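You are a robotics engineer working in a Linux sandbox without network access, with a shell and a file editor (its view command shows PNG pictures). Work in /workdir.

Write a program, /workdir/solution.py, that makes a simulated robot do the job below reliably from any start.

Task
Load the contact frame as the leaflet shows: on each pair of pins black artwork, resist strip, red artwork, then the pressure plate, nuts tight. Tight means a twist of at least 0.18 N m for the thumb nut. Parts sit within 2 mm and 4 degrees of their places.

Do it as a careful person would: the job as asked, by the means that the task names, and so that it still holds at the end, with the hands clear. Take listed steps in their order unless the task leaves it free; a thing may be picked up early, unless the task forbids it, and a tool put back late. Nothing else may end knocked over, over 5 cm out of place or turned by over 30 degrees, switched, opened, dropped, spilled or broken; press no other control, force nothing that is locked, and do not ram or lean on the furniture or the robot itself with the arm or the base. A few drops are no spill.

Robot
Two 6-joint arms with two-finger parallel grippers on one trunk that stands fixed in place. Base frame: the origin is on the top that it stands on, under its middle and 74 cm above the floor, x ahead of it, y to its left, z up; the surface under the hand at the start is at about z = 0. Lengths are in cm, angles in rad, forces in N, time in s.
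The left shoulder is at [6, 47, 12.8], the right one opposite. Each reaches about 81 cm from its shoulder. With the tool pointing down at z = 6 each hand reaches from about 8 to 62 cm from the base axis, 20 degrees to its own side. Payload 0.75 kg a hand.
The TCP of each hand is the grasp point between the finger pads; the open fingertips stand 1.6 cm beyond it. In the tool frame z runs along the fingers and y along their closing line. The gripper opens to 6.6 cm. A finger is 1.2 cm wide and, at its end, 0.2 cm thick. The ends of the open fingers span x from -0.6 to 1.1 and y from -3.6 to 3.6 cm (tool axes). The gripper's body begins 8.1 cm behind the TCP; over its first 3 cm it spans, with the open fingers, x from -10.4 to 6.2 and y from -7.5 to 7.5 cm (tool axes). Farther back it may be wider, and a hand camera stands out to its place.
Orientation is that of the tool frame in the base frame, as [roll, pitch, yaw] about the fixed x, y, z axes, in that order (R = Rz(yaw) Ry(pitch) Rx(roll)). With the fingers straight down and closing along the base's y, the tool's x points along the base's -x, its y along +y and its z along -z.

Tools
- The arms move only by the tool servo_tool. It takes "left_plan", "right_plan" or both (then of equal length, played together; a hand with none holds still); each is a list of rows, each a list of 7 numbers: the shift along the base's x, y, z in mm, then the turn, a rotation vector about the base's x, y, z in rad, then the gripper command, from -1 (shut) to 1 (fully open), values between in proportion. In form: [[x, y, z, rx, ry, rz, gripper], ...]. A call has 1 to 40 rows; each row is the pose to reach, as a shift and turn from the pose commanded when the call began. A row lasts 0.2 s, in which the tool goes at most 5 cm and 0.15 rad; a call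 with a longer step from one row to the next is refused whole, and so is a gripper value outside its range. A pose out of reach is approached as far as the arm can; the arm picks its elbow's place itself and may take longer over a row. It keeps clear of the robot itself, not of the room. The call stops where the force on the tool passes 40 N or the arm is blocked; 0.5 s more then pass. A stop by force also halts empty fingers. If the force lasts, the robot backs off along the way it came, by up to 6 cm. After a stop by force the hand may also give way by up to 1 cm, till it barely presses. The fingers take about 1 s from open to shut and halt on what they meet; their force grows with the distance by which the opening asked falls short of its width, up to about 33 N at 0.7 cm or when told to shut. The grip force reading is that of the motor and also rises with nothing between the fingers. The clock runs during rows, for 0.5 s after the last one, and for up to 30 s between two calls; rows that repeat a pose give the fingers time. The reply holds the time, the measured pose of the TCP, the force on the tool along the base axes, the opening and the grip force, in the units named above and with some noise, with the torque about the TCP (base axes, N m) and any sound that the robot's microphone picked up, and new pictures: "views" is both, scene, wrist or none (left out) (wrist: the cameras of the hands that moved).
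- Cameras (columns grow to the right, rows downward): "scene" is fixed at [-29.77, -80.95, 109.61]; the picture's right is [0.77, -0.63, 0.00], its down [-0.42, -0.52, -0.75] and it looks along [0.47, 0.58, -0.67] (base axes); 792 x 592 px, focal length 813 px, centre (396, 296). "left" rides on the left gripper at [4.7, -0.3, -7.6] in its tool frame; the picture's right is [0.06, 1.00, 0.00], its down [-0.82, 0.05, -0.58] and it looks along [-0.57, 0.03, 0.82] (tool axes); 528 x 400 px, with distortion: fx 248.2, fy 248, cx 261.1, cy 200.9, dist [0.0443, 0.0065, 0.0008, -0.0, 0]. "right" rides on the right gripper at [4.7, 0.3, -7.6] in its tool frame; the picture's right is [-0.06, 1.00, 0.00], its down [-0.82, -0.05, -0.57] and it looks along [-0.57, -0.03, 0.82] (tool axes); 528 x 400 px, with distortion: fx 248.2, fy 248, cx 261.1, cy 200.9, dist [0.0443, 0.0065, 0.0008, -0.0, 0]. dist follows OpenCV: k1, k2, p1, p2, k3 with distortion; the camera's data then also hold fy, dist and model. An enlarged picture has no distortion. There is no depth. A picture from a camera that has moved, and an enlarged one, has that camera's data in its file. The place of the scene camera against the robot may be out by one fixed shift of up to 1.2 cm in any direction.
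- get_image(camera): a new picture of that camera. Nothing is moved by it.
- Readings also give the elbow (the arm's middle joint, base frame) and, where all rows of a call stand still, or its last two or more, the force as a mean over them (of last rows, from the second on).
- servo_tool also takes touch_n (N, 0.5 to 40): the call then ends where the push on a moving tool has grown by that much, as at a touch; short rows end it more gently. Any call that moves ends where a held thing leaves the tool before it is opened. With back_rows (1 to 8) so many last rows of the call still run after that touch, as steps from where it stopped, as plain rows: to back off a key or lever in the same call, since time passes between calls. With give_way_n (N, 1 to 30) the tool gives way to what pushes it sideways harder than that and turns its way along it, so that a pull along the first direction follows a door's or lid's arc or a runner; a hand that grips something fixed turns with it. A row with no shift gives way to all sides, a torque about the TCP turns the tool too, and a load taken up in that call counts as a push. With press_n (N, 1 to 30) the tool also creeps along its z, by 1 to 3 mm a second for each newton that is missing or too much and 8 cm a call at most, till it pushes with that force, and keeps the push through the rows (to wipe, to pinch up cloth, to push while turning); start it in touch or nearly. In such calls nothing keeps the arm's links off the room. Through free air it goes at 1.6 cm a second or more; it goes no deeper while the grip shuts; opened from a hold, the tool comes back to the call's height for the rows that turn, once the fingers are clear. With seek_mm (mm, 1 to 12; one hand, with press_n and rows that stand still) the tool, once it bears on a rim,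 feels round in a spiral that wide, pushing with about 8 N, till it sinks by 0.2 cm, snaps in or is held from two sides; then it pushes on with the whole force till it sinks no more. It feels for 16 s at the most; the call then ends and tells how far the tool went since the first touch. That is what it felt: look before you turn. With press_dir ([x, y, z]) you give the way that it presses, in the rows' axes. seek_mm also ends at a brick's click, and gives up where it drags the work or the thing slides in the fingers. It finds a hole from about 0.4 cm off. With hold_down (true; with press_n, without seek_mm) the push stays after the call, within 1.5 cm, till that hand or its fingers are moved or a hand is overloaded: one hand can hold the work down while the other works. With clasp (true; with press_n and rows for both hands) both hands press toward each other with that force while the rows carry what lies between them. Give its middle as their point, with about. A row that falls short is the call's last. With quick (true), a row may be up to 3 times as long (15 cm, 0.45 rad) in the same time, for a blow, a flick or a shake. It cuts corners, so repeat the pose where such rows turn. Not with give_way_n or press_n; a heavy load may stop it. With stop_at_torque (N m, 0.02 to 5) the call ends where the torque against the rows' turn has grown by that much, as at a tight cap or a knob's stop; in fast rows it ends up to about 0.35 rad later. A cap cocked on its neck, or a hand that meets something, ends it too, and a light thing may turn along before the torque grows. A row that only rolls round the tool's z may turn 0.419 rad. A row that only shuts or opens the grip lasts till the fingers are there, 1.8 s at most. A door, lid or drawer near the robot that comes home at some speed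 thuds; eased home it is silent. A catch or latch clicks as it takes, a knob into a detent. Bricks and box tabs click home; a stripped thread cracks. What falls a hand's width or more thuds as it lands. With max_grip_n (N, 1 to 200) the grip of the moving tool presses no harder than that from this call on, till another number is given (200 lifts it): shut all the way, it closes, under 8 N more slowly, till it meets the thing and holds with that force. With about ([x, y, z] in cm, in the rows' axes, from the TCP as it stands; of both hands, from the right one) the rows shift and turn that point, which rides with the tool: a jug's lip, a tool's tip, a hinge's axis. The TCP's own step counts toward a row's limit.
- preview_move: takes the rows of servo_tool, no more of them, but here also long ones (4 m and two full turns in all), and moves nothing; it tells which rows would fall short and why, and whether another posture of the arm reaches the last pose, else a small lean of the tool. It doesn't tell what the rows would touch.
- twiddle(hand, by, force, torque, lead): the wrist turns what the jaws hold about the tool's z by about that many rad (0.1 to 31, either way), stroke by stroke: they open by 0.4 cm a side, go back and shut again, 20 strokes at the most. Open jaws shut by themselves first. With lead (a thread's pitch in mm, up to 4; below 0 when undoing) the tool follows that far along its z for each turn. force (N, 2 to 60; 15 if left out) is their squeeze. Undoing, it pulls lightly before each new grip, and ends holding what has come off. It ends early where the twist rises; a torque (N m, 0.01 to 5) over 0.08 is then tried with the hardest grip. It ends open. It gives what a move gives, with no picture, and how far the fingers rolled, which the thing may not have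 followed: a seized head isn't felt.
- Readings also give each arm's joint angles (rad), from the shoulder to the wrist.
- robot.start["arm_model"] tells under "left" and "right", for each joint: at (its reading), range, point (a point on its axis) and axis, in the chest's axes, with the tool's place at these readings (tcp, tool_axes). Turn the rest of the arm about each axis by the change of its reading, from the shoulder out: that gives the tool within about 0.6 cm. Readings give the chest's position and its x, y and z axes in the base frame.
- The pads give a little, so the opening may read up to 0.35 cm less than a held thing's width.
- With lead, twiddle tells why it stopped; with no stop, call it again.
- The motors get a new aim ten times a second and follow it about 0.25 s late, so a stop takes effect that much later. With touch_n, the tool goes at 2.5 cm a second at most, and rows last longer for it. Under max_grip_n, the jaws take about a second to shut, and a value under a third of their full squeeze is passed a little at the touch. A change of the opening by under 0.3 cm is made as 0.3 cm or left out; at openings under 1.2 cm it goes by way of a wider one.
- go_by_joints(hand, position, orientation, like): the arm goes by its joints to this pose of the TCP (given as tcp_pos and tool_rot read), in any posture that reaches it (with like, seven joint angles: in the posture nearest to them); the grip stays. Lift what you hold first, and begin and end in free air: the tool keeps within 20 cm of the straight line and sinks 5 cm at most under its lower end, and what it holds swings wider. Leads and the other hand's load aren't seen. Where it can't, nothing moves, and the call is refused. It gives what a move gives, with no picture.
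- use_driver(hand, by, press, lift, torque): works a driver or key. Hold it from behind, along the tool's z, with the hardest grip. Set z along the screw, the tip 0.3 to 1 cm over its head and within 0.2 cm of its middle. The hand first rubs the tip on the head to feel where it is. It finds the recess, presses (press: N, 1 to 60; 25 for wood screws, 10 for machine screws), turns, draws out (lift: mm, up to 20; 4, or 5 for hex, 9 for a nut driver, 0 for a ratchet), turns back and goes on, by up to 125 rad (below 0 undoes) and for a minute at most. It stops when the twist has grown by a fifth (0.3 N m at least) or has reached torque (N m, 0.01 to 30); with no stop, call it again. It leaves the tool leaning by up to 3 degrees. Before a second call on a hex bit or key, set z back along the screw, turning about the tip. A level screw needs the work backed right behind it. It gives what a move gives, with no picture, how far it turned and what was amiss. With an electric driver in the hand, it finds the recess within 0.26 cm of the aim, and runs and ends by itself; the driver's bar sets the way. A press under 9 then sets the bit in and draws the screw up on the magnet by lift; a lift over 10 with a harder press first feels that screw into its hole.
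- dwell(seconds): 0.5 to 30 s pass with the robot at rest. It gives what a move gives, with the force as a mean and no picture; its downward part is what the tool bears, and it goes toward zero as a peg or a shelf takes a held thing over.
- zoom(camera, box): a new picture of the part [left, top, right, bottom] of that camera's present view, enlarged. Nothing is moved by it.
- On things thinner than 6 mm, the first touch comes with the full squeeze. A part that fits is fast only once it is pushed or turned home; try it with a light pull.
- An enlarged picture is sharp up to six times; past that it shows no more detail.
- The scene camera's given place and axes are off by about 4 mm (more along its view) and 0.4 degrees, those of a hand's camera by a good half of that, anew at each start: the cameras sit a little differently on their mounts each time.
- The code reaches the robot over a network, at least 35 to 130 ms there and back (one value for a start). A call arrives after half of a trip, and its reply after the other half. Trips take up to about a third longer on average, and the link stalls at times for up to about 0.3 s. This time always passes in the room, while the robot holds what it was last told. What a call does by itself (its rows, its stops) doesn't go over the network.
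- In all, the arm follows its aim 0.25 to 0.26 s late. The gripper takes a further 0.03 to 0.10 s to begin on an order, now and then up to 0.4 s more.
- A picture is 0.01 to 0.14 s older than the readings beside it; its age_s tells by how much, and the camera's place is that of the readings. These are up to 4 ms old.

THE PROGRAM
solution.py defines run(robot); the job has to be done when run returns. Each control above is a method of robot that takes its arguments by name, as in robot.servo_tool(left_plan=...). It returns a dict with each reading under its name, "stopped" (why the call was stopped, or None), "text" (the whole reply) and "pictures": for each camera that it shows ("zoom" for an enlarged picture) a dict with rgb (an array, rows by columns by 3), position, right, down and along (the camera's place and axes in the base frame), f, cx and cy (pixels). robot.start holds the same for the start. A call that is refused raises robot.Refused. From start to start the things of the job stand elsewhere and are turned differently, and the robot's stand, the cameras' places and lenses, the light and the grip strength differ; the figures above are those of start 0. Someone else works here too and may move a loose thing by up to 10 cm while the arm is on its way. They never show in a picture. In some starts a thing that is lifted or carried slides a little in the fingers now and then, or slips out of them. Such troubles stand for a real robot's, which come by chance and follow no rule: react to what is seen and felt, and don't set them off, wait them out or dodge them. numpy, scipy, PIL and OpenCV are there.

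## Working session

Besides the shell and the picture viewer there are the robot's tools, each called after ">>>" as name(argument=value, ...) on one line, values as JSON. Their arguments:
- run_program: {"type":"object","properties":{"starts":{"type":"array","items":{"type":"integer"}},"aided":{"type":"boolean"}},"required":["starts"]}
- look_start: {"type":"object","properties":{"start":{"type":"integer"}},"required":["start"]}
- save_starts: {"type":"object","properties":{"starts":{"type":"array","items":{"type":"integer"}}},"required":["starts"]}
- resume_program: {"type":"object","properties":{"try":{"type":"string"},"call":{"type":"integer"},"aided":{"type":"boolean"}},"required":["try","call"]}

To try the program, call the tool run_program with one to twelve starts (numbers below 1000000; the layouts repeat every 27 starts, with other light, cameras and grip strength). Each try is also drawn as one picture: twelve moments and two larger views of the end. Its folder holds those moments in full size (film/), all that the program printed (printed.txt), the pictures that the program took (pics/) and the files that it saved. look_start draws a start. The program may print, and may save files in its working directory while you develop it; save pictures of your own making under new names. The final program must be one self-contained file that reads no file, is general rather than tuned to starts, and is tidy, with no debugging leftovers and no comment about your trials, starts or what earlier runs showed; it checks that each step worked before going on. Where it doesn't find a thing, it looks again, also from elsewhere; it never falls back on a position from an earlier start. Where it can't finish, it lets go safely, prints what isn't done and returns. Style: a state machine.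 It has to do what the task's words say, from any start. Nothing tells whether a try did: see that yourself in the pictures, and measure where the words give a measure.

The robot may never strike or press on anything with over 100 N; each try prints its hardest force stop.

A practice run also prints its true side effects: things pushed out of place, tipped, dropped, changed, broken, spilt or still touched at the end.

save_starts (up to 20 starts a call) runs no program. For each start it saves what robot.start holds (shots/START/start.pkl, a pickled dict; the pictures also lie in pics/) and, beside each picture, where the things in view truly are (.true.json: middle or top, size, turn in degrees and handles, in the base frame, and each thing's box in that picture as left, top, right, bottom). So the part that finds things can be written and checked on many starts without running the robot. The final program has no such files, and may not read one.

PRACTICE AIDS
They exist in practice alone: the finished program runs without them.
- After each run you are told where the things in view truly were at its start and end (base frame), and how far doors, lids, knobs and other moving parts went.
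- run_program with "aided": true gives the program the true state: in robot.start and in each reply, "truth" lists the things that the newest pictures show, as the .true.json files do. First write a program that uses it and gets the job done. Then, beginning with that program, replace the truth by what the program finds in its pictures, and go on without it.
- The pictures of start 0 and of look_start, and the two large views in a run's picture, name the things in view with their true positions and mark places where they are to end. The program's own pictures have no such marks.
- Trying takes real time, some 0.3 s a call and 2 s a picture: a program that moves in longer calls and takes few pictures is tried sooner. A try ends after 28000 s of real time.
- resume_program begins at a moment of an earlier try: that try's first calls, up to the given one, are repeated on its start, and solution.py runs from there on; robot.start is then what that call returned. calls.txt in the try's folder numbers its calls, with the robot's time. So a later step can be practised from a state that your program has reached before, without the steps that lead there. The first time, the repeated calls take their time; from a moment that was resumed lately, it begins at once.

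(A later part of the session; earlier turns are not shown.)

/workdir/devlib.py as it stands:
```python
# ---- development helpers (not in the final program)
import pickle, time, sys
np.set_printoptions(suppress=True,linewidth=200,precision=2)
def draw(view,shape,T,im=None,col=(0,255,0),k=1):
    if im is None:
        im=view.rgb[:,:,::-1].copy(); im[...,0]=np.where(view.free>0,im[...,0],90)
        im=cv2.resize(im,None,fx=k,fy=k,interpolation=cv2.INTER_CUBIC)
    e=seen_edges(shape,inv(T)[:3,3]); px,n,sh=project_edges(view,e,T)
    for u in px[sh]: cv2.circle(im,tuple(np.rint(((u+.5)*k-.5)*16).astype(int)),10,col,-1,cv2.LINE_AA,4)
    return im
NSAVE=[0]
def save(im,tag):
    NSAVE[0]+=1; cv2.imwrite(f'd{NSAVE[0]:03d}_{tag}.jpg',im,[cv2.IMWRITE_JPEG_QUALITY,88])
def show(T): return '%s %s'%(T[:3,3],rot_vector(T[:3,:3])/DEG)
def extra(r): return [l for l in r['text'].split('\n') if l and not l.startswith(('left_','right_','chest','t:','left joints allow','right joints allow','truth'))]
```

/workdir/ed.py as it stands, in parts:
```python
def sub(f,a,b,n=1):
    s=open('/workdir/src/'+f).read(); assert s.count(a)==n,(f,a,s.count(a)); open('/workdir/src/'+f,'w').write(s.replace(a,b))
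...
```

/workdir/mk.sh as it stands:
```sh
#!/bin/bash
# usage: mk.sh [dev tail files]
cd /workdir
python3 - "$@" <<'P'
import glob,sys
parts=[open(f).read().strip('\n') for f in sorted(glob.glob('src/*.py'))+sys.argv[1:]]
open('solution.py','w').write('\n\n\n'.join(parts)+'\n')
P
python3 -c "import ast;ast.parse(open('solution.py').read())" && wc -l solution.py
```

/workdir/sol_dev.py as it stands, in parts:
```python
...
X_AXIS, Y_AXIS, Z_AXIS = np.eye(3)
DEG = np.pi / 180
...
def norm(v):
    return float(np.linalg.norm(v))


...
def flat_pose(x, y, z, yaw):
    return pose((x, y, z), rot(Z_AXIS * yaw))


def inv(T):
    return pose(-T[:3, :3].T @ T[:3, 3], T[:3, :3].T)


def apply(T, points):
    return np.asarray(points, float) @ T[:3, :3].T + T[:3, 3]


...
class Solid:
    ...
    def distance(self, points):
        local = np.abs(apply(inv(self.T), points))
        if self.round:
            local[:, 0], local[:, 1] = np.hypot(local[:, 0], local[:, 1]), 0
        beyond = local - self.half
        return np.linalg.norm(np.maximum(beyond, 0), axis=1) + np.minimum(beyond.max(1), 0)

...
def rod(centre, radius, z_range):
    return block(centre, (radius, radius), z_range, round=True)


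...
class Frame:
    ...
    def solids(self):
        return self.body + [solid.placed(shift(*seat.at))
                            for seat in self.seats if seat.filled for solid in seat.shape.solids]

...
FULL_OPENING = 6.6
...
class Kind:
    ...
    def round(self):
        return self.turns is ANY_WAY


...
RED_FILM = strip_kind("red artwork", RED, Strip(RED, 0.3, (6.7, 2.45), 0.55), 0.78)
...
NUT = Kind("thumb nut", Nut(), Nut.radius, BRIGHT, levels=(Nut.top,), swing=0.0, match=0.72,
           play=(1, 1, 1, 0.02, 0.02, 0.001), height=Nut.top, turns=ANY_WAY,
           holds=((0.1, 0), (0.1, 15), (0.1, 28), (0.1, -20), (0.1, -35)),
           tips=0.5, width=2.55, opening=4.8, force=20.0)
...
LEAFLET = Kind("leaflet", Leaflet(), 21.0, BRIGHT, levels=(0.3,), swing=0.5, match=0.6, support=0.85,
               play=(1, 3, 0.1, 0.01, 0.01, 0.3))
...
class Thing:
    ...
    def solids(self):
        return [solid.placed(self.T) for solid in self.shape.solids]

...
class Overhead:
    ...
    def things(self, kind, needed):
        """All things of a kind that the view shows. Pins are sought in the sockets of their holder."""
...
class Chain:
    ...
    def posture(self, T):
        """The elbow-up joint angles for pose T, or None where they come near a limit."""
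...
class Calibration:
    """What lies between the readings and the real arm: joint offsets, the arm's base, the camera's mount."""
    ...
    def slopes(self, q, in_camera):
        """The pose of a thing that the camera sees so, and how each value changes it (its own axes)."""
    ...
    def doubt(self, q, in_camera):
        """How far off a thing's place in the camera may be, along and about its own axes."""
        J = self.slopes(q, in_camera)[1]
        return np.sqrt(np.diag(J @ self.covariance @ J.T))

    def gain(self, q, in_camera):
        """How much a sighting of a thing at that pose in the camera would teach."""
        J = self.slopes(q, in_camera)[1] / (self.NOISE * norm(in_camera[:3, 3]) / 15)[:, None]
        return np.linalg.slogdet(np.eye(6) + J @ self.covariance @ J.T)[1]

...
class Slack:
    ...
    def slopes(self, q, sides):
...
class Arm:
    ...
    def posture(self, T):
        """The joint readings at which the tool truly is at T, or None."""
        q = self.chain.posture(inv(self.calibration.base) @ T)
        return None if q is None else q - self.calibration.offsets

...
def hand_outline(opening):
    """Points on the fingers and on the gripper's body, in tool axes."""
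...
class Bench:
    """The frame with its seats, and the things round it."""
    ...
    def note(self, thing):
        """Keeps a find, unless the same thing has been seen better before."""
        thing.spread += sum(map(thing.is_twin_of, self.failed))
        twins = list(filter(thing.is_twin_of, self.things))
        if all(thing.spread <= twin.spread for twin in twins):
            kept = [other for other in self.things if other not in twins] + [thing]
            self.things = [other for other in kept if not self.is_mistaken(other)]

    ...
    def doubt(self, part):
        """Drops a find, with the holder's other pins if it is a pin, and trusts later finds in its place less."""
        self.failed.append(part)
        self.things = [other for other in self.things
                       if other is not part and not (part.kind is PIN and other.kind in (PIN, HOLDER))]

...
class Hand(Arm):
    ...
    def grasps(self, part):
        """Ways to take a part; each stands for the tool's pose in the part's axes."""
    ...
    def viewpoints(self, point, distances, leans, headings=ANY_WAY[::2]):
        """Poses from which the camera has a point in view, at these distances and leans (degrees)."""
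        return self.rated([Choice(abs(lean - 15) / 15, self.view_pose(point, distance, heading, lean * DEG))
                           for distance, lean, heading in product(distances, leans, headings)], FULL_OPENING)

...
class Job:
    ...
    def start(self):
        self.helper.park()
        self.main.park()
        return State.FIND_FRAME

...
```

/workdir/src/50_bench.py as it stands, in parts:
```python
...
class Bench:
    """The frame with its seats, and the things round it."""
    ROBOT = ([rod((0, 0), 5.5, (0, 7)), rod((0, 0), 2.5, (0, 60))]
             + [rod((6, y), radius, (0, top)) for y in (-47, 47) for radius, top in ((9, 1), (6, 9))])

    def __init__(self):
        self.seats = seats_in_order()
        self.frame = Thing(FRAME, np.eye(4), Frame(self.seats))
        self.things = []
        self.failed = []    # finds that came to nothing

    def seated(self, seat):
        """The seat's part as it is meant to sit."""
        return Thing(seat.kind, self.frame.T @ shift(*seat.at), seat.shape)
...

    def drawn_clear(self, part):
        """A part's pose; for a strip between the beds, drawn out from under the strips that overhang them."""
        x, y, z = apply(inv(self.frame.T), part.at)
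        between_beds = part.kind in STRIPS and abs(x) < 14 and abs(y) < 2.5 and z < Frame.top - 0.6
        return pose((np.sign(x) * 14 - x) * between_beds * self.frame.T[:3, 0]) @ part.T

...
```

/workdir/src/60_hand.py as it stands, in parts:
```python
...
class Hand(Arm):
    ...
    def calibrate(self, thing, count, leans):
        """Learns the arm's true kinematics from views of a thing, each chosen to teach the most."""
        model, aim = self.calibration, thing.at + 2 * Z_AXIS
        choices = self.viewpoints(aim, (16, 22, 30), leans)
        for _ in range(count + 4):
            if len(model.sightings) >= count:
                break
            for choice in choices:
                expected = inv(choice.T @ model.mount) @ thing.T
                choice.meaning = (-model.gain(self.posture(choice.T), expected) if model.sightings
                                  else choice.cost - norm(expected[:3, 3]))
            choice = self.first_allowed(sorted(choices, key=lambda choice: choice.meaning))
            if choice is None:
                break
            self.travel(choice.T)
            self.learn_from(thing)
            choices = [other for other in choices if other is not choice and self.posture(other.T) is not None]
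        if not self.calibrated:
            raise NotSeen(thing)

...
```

>>> run_program(starts=[263,290,238,252,211,203], aided=true)

```text
start 263: the program ran to its end; ended at 82 s after 59 calls; force stops 0; side effects: none; picture: runs/111_start263/film.png
truly, at the start (base frame, cm): register pin middle [25.8, 48.1, 2.1], turned 90.0 degrees; register pin middle [25.8, 44.1, 2.1], turned 90.0 degrees; register pin middle [25.8, 40.1, 2.1], turned 90.0 degrees; register pin middle [25.8, 36.1, 2.1], turned 90.0 degrees; bottom artwork middle [33.0, 46.0, 1.6], turned -3.0 degrees; resist strip middle [49.0, 45.2, 1.5], turned -3.0 degrees; top artwork middle [41.0, 45.6, 1.6], turned -3.0 degrees; bottom artwork middle [39.9, -3.7, 1.6], turned 5.0 degrees; resist strip middle [31.9, -4.3, 1.5], turned 5.0 degrees; top artwork middle [47.9, -3.0, 1.6], turned 5.0 degrees; pressure plate middle [47.5, 21.5, 1.7], turned -90.0 degrees; thumb nut middle [50.3, -13.7, 0.8], turned -163.0 degrees; thumb nut middle [8.2, 9.1, 0.8], turned -83.0 degrees; artwork rest middle [39.9, -3.7, 0.7], turned -85.0 degrees; contact frame base middle [31.0, 19.0, 2.7], turned -90.0 degrees; register pin holder middle [25.8, 42.1, 0.7], turned -90.0 degrees
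truly, at the end (base frame, cm): register pin middle [25.8, 48.1, 2.1], turned 90.0 degrees; register pin middle [25.8, 44.1, 2.1], turned 90.0 degrees; register pin middle [25.8, 40.1, 2.1], turned 90.0 degrees; register pin middle [25.8, 36.1, 2.1], turned 90.0 degrees; bottom artwork middle [33.0, 46.0, 1.6], turned -3.0 degrees; resist strip middle [49.0, 45.2, 1.5], turned -3.0 degrees; top artwork middle [41.0, 45.6, 1.6], turned -3.0 degrees; bottom artwork middle [39.9, -3.7, 1.6], turned 5.0 degrees; resist strip middle [31.9, -4.3, 1.5], turned 5.0 degrees; top artwork middle [47.9, -3.0, 1.6], turned 5.0 degrees; pressure plate middle [47.5, 21.5, 1.7], turned -90.0 degrees; thumb nut middle [50.3, -13.7, 0.8], turned -163.0 degrees; thumb nut middle [8.2, 9.1, 0.8], turned -83.0 degrees; contact frame base middle [31.0, 19.0, 2.7], turned -90.0 degrees; register pin holder middle [25.8, 42.1, 0.7], turned -90.0 degrees; spacer sleeve middle [30.5, -33.0, 1.6], turned 90.0 degrees
tips[ 32.1 -48.7  21.6] head0 lean1 [] 0.3s
tips[ 30.1 -36.9  24. ] head-0 lean10 ['[ 51.8 -52.2   0. ] yaw2.1 s1.00 v0.52 sp0.08'] 0.3s

start 290: the program ran to its end; ended at 86 s after 57 calls; force stops 0; side effects: none; picture: runs/111_start290/film.png
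truly, at the start (base frame, cm): register pin middle [25.8, 48.1, 2.1], turned 90.0 degrees; register pin middle [25.8, 44.1, 2.1], turned 90.0 degrees; register pin middle [25.8, 40.1, 2.1], turned 90.0 degrees; register pin middle [25.8, 36.1, 2.1], turned 90.0 degrees; bottom artwork middle [33.0, 46.0, 1.6], turned -3.0 degrees; resist strip middle [49.0, 45.2, 1.5], turned -3.0 degrees; top artwork middle [41.0, 45.6, 1.6], turned -3.0 degrees; bottom artwork middle [39.9, -3.7, 1.6], turned 5.0 degrees; resist strip middle [31.9, -4.3, 1.5], turned 5.0 degrees; top artwork middle [47.9, -3.0, 1.6], turned 5.0 degrees; pressure plate middle [47.5, 21.5, 1.7], turned -90.0 degrees; thumb nut middle [50.3, -13.7, 0.8], turned -163.0 degrees; thumb nut middle [8.2, 9.1, 0.8], turned -83.0 degrees; leaflet middle [59.9, -51.0, 13.3], turned -90.0 degrees; spacer sleeve middle [42.5, -33.0, 1.6], turned 90.0 degrees; spacer sleeve middle [36.5, -33.0, 1.6], turned 90.0 degrees
truly, at the end (base frame, cm): register pin middle [25.8, 48.1, 2.1], turned 90.0 degrees; register pin middle [25.8, 44.1, 2.1], turned 90.0 degrees; register pin middle [25.8, 40.1, 2.1], turned 90.0 degrees; register pin middle [25.8, 36.1, 2.1], turned 90.0 degrees; bottom artwork middle [33.0, 46.0, 1.6], turned -3.0 degrees; resist strip middle [49.0, 45.2, 1.5], turned -3.0 degrees; top artwork middle [41.0, 45.6, 1.6], turned -3.0 degrees; bottom artwork middle [39.9, -3.7, 1.6], turned 5.0 degrees; resist strip middle [31.9, -4.3, 1.5], turned 5.0 degrees; top artwork middle [47.9, -3.0, 1.6], turned 5.0 degrees; pressure plate middle [47.5, 21.5, 1.7], turned -90.0 degrees; thumb nut middle [50.3, -13.7, 0.8], turned -163.0 degrees; thumb nut middle [8.2, 9.1, 0.8], turned -83.0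 degrees; contact frame base middle [31.0, 19.0, 2.7], turned -90.0 degrees; register pin holder middle [25.8, 42.1, 0.7], turned -90.0 degrees; spacer sleeve middle [30.5, -33.0, 1.6], turned 90.0 degrees
tips[ 30.6 -49.1  22.4] head0 lean-1 [] 0.3s
tips[ 29.9 -37.   24. ] head0 lean10 [] 0.2s

start 238: the program ran to its end; ended at 79 s after 57 calls; force stops 0; side effects: none; picture: runs/111_start238/film.png
truly, at the start (base frame, cm): register pin middle [17.9, 41.0, 2.1], turned 70.0 degrees; register pin middle [16.6, 37.2, 2.1], turned 70.0 degrees; register pin middle [15.2, 33.5, 2.1], turned 70.0 degrees; register pin middle [13.8, 29.7, 2.1], turned 70.0 degrees; bottom artwork middle [32.8, 41.6, 1.6], turned 13.0 degrees; resist strip middle [48.4, 45.1, 1.5], turned 13.0 degrees; top artwork middle [40.6, 43.4, 1.6], turned 13.0 degrees; bottom artwork middle [47.9, -6.1, 1.6], turned 16.0 degrees; resist strip middle [40.3, -8.3, 1.5], turned 16.0 degrees; top artwork middle [55.6, -3.9, 1.6], turned 16.0 degrees; pressure plate middle [47.3, 22.0, 1.7], turned -85.0 degrees; thumb nut middle [21.7, -11.6, 0.8], turned 108.0 degrees; thumb nut middle [16.5, 23.8, 0.8], turned 128.0 degrees; leaflet middle [59.9, -51.0, 13.3], turned -90.0 degrees; spacer sleeve middle [42.5, -33.0, 1.6], turned 90.0 degrees; spacer sleeve middle [36.5, -33.0, 1.6], turned 90.0 degrees
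truly, at the end (base frame, cm): register pin middle [17.9, 41.0, 2.1], turned 70.0 degrees; register pin middle [16.6, 37.2, 2.1], turned 70.0 degrees; register pin middle [15.2, 33.5, 2.1], turned 70.0 degrees; register pin middle [13.8, 29.7, 2.1], turned 70.0 degrees; bottom artwork middle [32.8, 41.6, 1.6], turned 13.0 degrees; top artwork middle [40.6, 43.4, 1.6], turned 13.0 degrees; bottom artwork middle [47.9, -6.1, 1.6], turned 16.0 degrees; resist strip middle [40.3, -8.3, 1.5], turned 16.0 degrees; top artwork middle [55.6, -3.9, 1.6], turned 16.0 degrees; pressure plate middle [47.3, 22.0, 1.7], turned -85.0 degrees; thumb nut middle [21.7, -11.6, 0.8], turned 108.0 degrees; thumb nut middle [16.5, 23.8, 0.8], turned 128.0 degrees; contact frame base middle [31.0, 19.0, 2.7], turned -90.0 degrees; spacer sleeve middle [30.5, -33.0, 1.6], turned 90.0 degrees; register pin holder middle [15.9, 35.3, 0.7], turned -110.0 degrees; spacer sleeve middle [36.5, -33.0, 1.6], turned 90.0 degrees
tips[ 31.4 -46.4  22.5] head-0 lean-0 ['[ 51.9 -54.3   0. ] yaw1.2 s1.00 v0.52 sp0.12'] 0.3s
tips[ 29.9 -36.9  24. ] head-0 lean10 ['[ 52.  -50.8   0. ] yaw0.7 s0.99 v0.59 sp0.08'] 0.3s

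start 252: the program ran to its end; ended at 92 s after 58 calls; force stops 0; side effects: none; picture: runs/111_start252/film.png
truly, at the start (base frame, cm): register pin middle [25.0, 50.9, 2.1], turned 77.0 degrees; register pin middle [24.1, 47.0, 2.1], turned 77.0 degrees; register pin middle [23.2, 43.1, 2.1], turned 77.0 degrees; register pin middle [22.3, 39.2, 2.1], turned 77.0 degrees; bottom artwork middle [34.3, 44.6, 1.6], turned 5.0 degrees; resist strip middle [50.3, 45.9, 1.5], turned 5.0 degrees; top artwork middle [42.3, 45.2, 1.6], turned 5.0 degrees; bottom artwork middle [45.5, -7.5, 1.6], turned -10.0 degrees; resist strip middle [37.7, -6.1, 1.5], turned -10.0 degrees; top artwork middle [53.4, -8.9, 1.6], turned -10.0 degrees; pressure plate middle [47.8, 19.6, 1.7], turned -90.0 degrees; thumb nut middle [13.8, 15.2, 0.8], turned 44.0 degrees; thumb nut middle [24.5, -0.1, 0.8], turned -151.0 degrees; leaflet middle [59.9, -51.0, 13.3], turned -90.0 degrees; spacer sleeve middle [42.5, -33.0, 1.6], turned 90.0 degrees; spacer sleeve middle [36.5, -33.0, 1.6], turned 90.0 degrees
truly, at the end (base frame, cm): register pin middle [25.0, 50.9, 2.1], turned 77.0 degrees; register pin middle [24.1, 47.0, 2.1], turned 77.0 degrees; register pin middle [23.2, 43.1, 2.1], turned 77.0 degrees; register pin middle [22.3, 39.2, 2.1], turned 77.0 degrees; bottom artwork middle [34.3, 44.6, 1.6], turned 5.0 degrees; resist strip middle [50.3, 45.9, 1.5], turned 5.0 degrees; top artwork middle [42.3, 45.2, 1.6], turned 5.0 degrees; bottom artwork middle [45.5, -7.5, 1.6], turned -10.0 degrees; resist strip middle [37.7, -6.1, 1.5], turned -10.0 degrees; top artwork middle [53.4, -8.9, 1.6], turned -10.0 degrees; pressure plate middle [47.8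, 19.6, 1.7], turned -90.0 degrees; thumb nut middle [13.8, 15.2, 0.8], turned 44.0 degrees; thumb nut middle [24.5, -0.1, 0.8], turned -151.0 degrees; contact frame base middle [31.0, 19.0, 2.7], turned -90.0 degrees; spacer sleeve middle [30.5, -33.0, 1.6], turned 90.0 degrees; spacer sleeve middle [24.5, -33.0, 1.6], turned 90.0 degrees
tips[ 33.7 -47.6  22.5] head0 lean-0 [] 0.3s
tips[ 30.  -36.9  23.9] head0 lean10 ['[ 53.6 -48.6   0. ] yaw4.6 s0.97 v0.62 sp0.08'] 0.3s

start 211: the program ran to its end; ended at 84 s after 58 calls; force stops 0; side effects: none; picture: runs/111_start211/film.png
truly, at the start (base frame, cm): bottom artwork middle [32.8, 41.6, 1.6], turned 13.0 degrees; resist strip middle [48.4, 45.1, 1.5], turned 13.0 degrees; top artwork middle [40.6, 43.4, 1.6], turned 13.0 degrees; bottom artwork middle [47.9, -6.1, 1.6], turned 16.0 degrees; resist strip middle [40.3, -8.3, 1.5], turned 16.0 degrees; top artwork middle [55.6, -3.9, 1.6], turned 16.0 degrees; pressure plate middle [47.3, 22.0, 1.7], turned -85.0 degrees; thumb nut middle [21.7, -11.6, 0.8], turned 108.0 degrees; thumb nut middle [16.5, 23.8, 0.8], turned 128.0 degrees; leaflet middle [59.9, -51.0, 13.3], turned -90.0 degrees; spacer sleeve middle [42.5, -33.0, 1.6], turned 90.0 degrees; spacer sleeve middle [36.5, -33.0, 1.6], turned 90.0 degrees; spacer sleeve middle [30.5, -33.0, 1.6], turned 90.0 degrees; bellows cup middle [42.5, -27.5, 2.0], turned -90.0 degrees; bellows cup middle [36.5, -27.5, 2.0], turned -90.0 degrees; spacer sleeve middle [24.5, -33.0, 1.6], turned 90.0 degrees
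truly, at the end (base frame, cm): register pin middle [13.8, 29.7, 2.1], turned 70.0 degrees; resist strip middle [48.4, 45.1, 1.5], turned 13.0 degrees; top artwork middle [40.6, 43.4, 1.6], turned 13.0 degrees; bottom artwork middle [47.9, -6.1, 1.6], turned 16.0 degrees; resist strip middle [40.3, -8.3, 1.5], turned 16.0 degrees; top artwork middle [55.6, -3.9, 1.6], turned 16.0 degrees; pressure plate middle [47.3, 22.0, 1.7], turned -85.0 degrees; thumb nut middle [21.7, -11.6, 0.8], turned 108.0 degrees; thumb nut middle [16.5, 23.8, 0.8], turned 128.0 degrees; contact frame base middle [31.0, 19.0, 2.7], turned -90.0 degrees; register pin holder middle [15.9, 35.3, 0.7], turned -110.0 degrees; spacer sleeve middle [30.5, -33.0, 1.6], turned 90.0 degrees; spacer sleeve middle [36.5, -33.0, 1.6], turned 90.0 degrees; bellows cup middle [30.5, -27.5, 2.0], turned -90.0 degrees; spacer sleeve middle [24.5, -33.0, 1.6], turned 90.0 degrees; bellows cup middle [36.5, -27.5, 2.0], turned -90.0 degrees
tips[ 31.3 -47.8  22.5] head0 lean-0 [] 0.3s
tips[ 30.1 -36.9  23.8] head-0 lean10 ['[ 51.2 -50.6   0. ] yaw0.7 s0.99 v0.56 sp0.08'] 0.3s

start 203: the program ran to its end; ended at 76 s after 57 calls; force stops 0; side effects: none; picture: runs/111_start203/film.png
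truly, at the start (base frame, cm): register pin middle [19.3, 42.5, 2.1], turned 61.0 degrees; register pin middle [17.4, 39.0, 2.1], turned 61.0 degrees; register pin middle [15.5, 35.5, 2.1], turned 61.0 degrees; register pin middle [13.5, 32.0, 2.1], turned 61.0 degrees; bottom artwork middle [31.8, 40.9, 1.6], turned 3.0 degrees; resist strip middle [47.8, 41.8, 1.5], turned 3.0 degrees; top artwork middle [39.8, 41.4, 1.6], turned 3.0 degrees; bottom artwork middle [36.3, -3.6, 1.6], turned 3.0 degrees; resist strip middle [28.3, -4.1, 1.5], turned 3.0 degrees; top artwork middle [44.3, -3.2, 1.6], turned 3.0 degrees; pressure plate middle [46.3, 19.6, 1.7], turned -89.0 degrees; thumb nut middle [6.6, 10.9, 0.8], turned 31.0 degrees; thumb nut middle [25.4, -14.4, 0.8], turned 97.0 degrees; leaflet middle [59.9, -51.0, 13.3], turned -90.0 degrees; spacer sleeve middle [42.5, -33.0, 1.6], turned 90.0 degrees; spacer sleeve middle [36.5, -33.0, 1.6], turned 90.0 degrees
truly, at the end (base frame, cm): register pin middle [19.3, 42.5, 2.1], turned 61.0 degrees; register pin middle [17.4, 39.0, 2.1], turned 61.0 degrees; register pin middle [15.5, 35.5, 2.1], turned 61.0 degrees; register pin middle [13.5, 32.0, 2.1], turned 61.0 degrees; bottom artwork middle [31.8, 40.9, 1.6], turned 3.0 degrees; resist strip middle [47.8, 41.8, 1.5], turned 3.0 degrees; bottom artwork middle [36.3, -3.6, 1.6], turned 3.0 degrees; resist strip middle [28.3, -4.1, 1.5], turned 3.0 degrees; top artwork middle [44.3, -3.2, 1.6], turned 3.0 degrees; pressure plate middle [46.3, 19.6, 1.7], turned -89.0 degrees; thumb nut middle [6.6, 10.9, 0.8], turned 31.0 degrees; thumb nut middle [25.4, -14.4, 0.8], turned 97.0 degrees; contact frame base middle [31.0, 19.0, 2.7], turned -90.0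 degrees; artwork rest middle [36.3, -3.6, 0.7], turned -87.0 degrees; spacer sleeve middle [30.5, -33.0, 1.6], turned 90.0 degrees; spacer sleeve middle [24.5, -33.0, 1.6], turned 90.0 degrees
tips[ 32.7 -47.1  22.4] head-0 lean-0 [] 0.3s
tips[ 30. -37.  24.] head-0 lean10 ['[ 49.4 -51.7   0. ] yaw-1.3 s0.99 v0.54 sp0.08'] 0.2s
```

```bash
cd /workdir && python3 - <<'E'
import cv2,glob,numpy as np
rows=[]
for s in (263,290,252):
    fs=sorted(glob.glob(f'runs/111_start{s}/**/d*_leaf.jpg',recursive=True))
    rows.append(np.hstack([cv2.imread(f) for f in fs]))
cv2.imwrite('v/a.png',np.vstack(rows))
E
```

```text
(no output)
```

View /workdir/v/a.png

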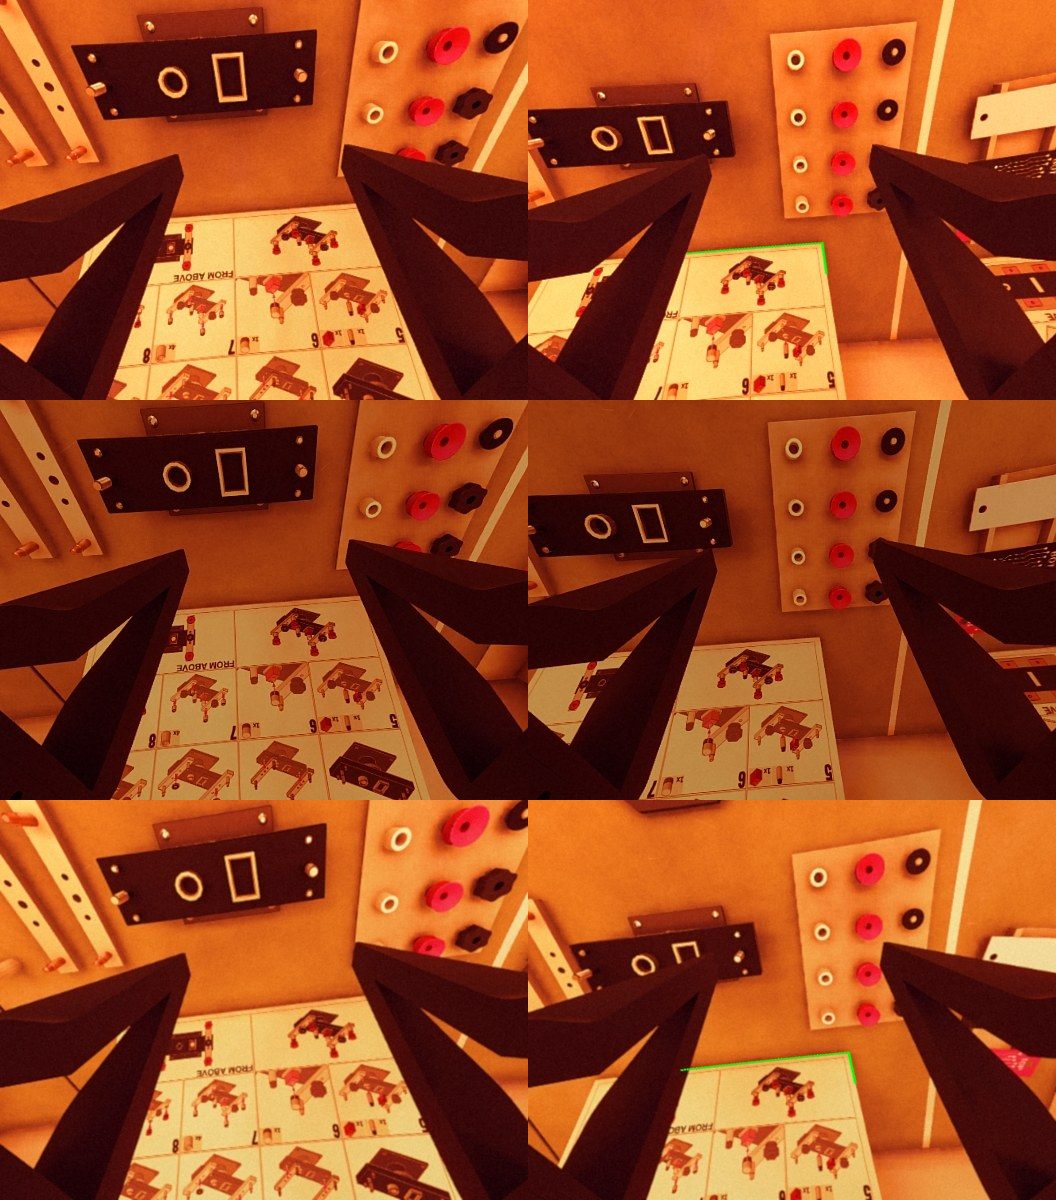

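```bash
cd /workdir && grep -l "CALIBRATED right" runs/0[89]*_start*/log.txt runs/10*_start*/log.txt 2>/dev/null | while read f; do s=$(echo $f | sed 's/.*start\([0-9]*\).*/\1/'); echo "$f L$((s%27)) $(grep -B400 -m1 'CALIBRATED right' $f | grep PICK | tail -1 | sed 's/.*) //')"; done | tail -40
```

```text
runs/102_start195/log.txt L6 red artwork(50.0,-7.1,1.40|81)
runs/102_start198/log.txt L9 red artwork(54.2,-8.9,1.40|79)
runs/102_start208/log.txt L19 thumb nut(46.6,-14.1,0.00|0)
runs/102_start211/log.txt L22 red artwork(55.2,-4.7,1.40|-75)
runs/102_start238/log.txt L22 red artwork(55.6,-3.2,1.40|-74)
runs/102_start265/log.txt L22 red artwork(54.6,-4.5,1.40|-74)
runs/102_start346/log.txt L22 black artwork(46.5,-3.8,1.40|-67)
runs/102_start400/log.txt L22 red artwork(56.7,-3.9,1.40|-74)
runs/105_start195/log.txt L6 red artwork(50.0,-7.0,1.40|81)
runs/105_start238/log.txt L22 red artwork(53.6,-2.1,1.40|-81)
runs/105_start241/log.txt L25 red artwork(46.8,-10.3,1.40|-89)
runs/105_start319/log.txt L22 red artwork(57.0,-3.1,1.40|-74)
runs/108_start203/log.txt L14 black artwork(34.9,-15.5,2.93|-1)
runs/108_start233/log.txt L17 black artwork(35.0,-6.8,1.59|-5)
runs/108_start243/log.txt L0 black artwork(29.0,-13.3,4.90|4)
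runs/108_start252/log.txt L9 red artwork(54.1,-9.9,1.40|79)
runs/108_start263/log.txt L20 thumb nut(50.4,-15.5,0.00|-0)
```

```bash
cd /workdir && ./mk.sh devlib.py && cp solution.py sol_dev.py && cat > /tmp/e.py <<'E'
from sol_dev import *
class R: start=pickle.load(open('shots/20/start.pkl','rb'))
b=Bench(); b.frame.T=flat_pose(31,19,0,0); b.note(Thing(LEAFLET,flat_pose(52,19,0,0)))
h=Hand(R,'right',b)
nb=Thing(LEAFLET,flat_pose(50.3,-51,0,0)).solids[0]
def dense(T,q):
    f,body=hand_outline(6.6)
    pts=[apply(T,f),apply(T,body)]
    # body edges and the wrist
    pts.append(apply(T,[(x,y,z) for x in np.linspace(-10.4,6.2,8) for y in (-2.5,2.5) for z in (-8.1,-11,-13)]))
    pts.append(apply(T,[(4*np.cos(a),4*np.sin(a),z) for a in np.arange(8)*np.pi/4 for z in (-12,-16,-20,-24)]))
    return np.vstack(pts)
for kind,at in ((NUT,(50.3,-13.7,0)),(NUT,(54,-20,0)),(NUT,(25.4,-14.4,0)),(RED_FILM,(55.6,-3.9,1.4))):
  th=Thing(kind,flat_pose(*at,0)); b.things=b.things[:1]+[th]
  allc=h.viewpoints(th.at+2*Z_AXIS,(16,22,30),(-8,10,28,40))
  for RANGE in (99,50,48,46,44):
    cs=[c for c in allc if np.linalg.norm((apply(c.T,hand_outline(6.6)[1])-b.frame.at)[:,:2],axis=1).max()<RANGE]
    if not cs: print(kind.name,at,RANGE,'none'); continue
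    gaps=[nb.distance(dense(c.T,None)).min() for c in cs]
    cal=Calibration(h.chain,h.calibration.given_mount)
    info=np.diag(cal.prior**-2.)
    used=[]
    for k in range(7):
        def J(c):
            e=inv(c.T@cal.mount)@th.T
            Jm=cal.slopes(h.posture(c.T),e)[1]/(cal.NOISE*norm(e[:3,3])/15)[:,None]
            return Jm
        c=max((c for c in cs if c not in [u for u in used if u is c]),key=lambda c:cal.gain(h.posture(c.T),inv(c.T@cal.mount)@th.T)) if 0 else max((c for c in cs if all(c is not u for u in used)),key=lambda c:cal.gain(h.posture(c.T),inv(c.T@cal.mount)@th.T),default=None)
        if c is None: break
        used.append(c); Jm=J(c)
        if kind is NUT: Jm=Jm*np.array([1,1,0.4,0.03,0.03,0])[:,None]
        info=info+Jm.T@Jm; cal.covariance=np.linalg.inv(info)
    g=h.grasps(th)
    d=cal.doubt(h.posture(g[0].T),inv(g[0].T@cal.mount)@th.T) if g else None
    print(kind.name,at,RANGE,len(cs),'mingap %.1f'%min(gaps),'chosen gap %.1f'%min(nb.distance(dense(c.T,None)).min() for c in used),'doubt',None if d is None else np.r_[d[:3],d[3:]/DEG], 'grasp gap',[round(nb.distance(dense(c.T,None)).min(),1) for c in g[:4]])
E
PYTHONPATH=.:$PYTHONPATH python3 /tmp/e.py
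```

```text
2102 solution.py
thumb nut (50.3, -13.7, 0) 99 55 mingap -0.3 chosen gap -0.3 doubt [0.04 0.04 0.04 0.62 0.67 2.11] grasp gap [np.float64(9.3), np.float64(9.5), np.float64(9.8), np.float64(10.5)]
thumb nut (50.3, -13.7, 0) 50 36 mingap 9.6 chosen gap 9.6 doubt [0.04 0.04 0.04 0.61 0.67 2.35] grasp gap [np.float64(9.3), np.float64(9.5), np.float64(9.8), np.float64(10.5)]
thumb nut (50.3, -13.7, 0) 48 33 mingap 9.6 chosen gap 9.6 doubt [0.04 0.04 0.04 0.61 0.67 2.35] grasp gap [np.float64(9.3), np.float64(9.5), np.float64(9.8), np.float64(10.5)]
thumb nut (50.3, -13.7, 0) 46 24 mingap 11.2 chosen gap 11.2 doubt [0.04 0.05 0.04 0.63 0.69 2.5 ] grasp gap [np.float64(9.3), np.float64(9.5), np.float64(9.8), np.float64(10.5)]
thumb nut (50.3, -13.7, 0) 44 18 mingap 13.6 chosen gap 13.6 doubt [0.06 0.08 0.04 0.64 0.7  2.5 ] grasp gap [np.float64(9.3), np.float64(9.5), np.float64(9.8), np.float64(10.5)]
thumb nut (54, -20, 0) 99 51 mingap -0.3 chosen gap -0.3 doubt [0.04 0.04 0.03 0.59 0.68 2.16] grasp gap [np.float64(2.4), np.float64(3.0), np.float64(3.2), np.float64(2.5)]
thumb nut (54, -20, 0) 50 16 mingap 6.6 chosen gap 6.6 doubt [0.07 0.1  0.04 0.6  0.72 2.34] grasp gap [np.float64(2.4), np.float64(3.0), np.float64(3.2), np.float64(2.5)]
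thumb nut (54, -20, 0) 48 8 mingap 8.4 chosen gap 8.4 doubt [0.17 0.13 0.07 0.62 0.77 2.07] grasp gap [np.float64(2.4), np.float64(3.0), np.float64(3.2), np.float64(2.5)]
thumb nut (54, -20, 0) 46 7 mingap 8.4 chosen gap 8.4 doubt [0.21 0.14 0.07 0.64 0.77 2.08] grasp gap [np.float64(2.4), np.float64(3.0), np.float64(3.2), np.float64(2.5)]
thumb nut (54, -20, 0) 44 4 mingap 9.2 chosen gap 9.2 doubt [0.28 0.19 0.1  0.83 1.01 2.39] grasp gap [np.float64(2.4), np.float64(3.0), np.float64(3.2), np.float64(2.5)]
thumb nut (25.4, -14.4, 0) 99 100 mingap 12.6 chosen gap 15.7 doubt [0.04 0.04 0.03 0.6  0.56 2.48] grasp gap [np.float64(24.0), np.float64(23.7), np.float64(23.7), np.float64(23.7)]
thumb nut (25.4, -14.4, 0) 50 87 mingap 12.6 chosen gap 12.6 doubt [0.04 0.04 0.03 0.64 0.57 2.48] grasp gap [np.float64(24.0), np.float64(23.7), np.float64(23.7), np.float64(23.7)]
thumb nut (25.4, -14.4, 0) 48 83 mingap 12.6 chosen gap 12.6 doubt [0.04 0.05 0.04 0.69 0.58 2.47] grasp gap [np.float64(24.0), np.float64(23.7), np.float64(23.7), np.float64(23.7)]
thumb nut (25.4, -14.4, 0) 46 75 mingap 15.8 chosen gap 15.8 doubt [0.04 0.05 0.04 0.69 0.58 2.47] grasp gap [np.float64(24.0), np.float64(23.7), np.float64(23.7), np.float64(23.7)]
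thumb nut (25.4, -14.4, 0) 44 63 mingap 15.8 chosen gap 15.8 doubt [0.04 0.05 0.04 0.72 0.62 2.47] grasp gap [np.float64(24.0), np.float64(23.7), np.float64(23.7), np.float64(23.7)]
red artwork (55.6, -3.9, 1.4) 99 16 mingap 3.7 chosen gap 3.7 doubt [0.03 0.03 0.02 0.06 0.06 0.05] grasp gap [np.float64(20.1), np.float64(20.3), np.float64(18.6), np.float64(21.4)]
red artwork (55.6, -3.9, 1.4) 50 14 mingap 10.9 chosen gap 10.9 doubt [0.03 0.03 0.02 0.06 0.06 0.05] grasp gap [np.float64(20.1), np.float64(20.3), np.float64(18.6), np.float64(21.4)]
red artwork (55.6, -3.9, 1.4) 48 13 mingap 10.9 chosen gap 10.9 doubt [0.03 0.03 0.02 0.06 0.06 0.05] grasp gap [np.float64(20.1), np.float64(20.3), np.float64(18.6), np.float64(21.4)]
red artwork (55.6, -3.9, 1.4) 46 12 mingap 10.9 chosen gap 10.9 doubt [0.03 0.03 0.02 0.06 0.06 0.05] grasp gap [np.float64(20.1), np.float64(20.3), np.float64(18.6), np.float64(21.4)]
red artwork (55.6, -3.9, 1.4) 44 10 mingap 12.7 chosen gap 12.7 doubt [0.03 0.03 0.02 0.06 0.05 0.05] grasp gap [np.float64(20.1), np.float64(20.3), np.float64(18.6), np.float64(21.4)]
```

```bash
cd /workdir && cat > /tmp/e.py <<'E'
from ed import *
sub('50_bench.py','''             + [rod((6, y), radius, (0, top)) for y in (-47, 47) for radius, top in ((9, 1), (6, 9))])
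''','''             + [rod((6, y), radius, (0, top)) for y in (-47, 47) for radius, top in ((9, 1), (6, 9))])
    SURVEYED = 50.0     # farther than this from the frame, it isn't known what stands there
''')
sub('50_bench.py','''    def drawn_clear(self, part):''','''    def is_surveyed_under(self, T):
        """Whether all of a hand at T is over the part of the bench that is known."""
        body = apply(T, hand_outline(FULL_OPENING)[1])
        return np.linalg.norm((body - self.frame.at)[:, :2], axis=1).max() < self.SURVEYED

    def drawn_clear(self, part):''')
sub('60_hand.py','''        choices = self.viewpoints(aim, (16, 22, 30), leans)
''','''        choices = [choice for choice in self.viewpoints(aim, (16, 22, 30), leans)
                   if self.bench.is_surveyed_under(choice.T)]
''')
E
PYTHONPATH=.:$PYTHONPATH python3 /tmp/e.py && ./mk.sh devlib.py trace.py
```

```text
2228 solution.py
```

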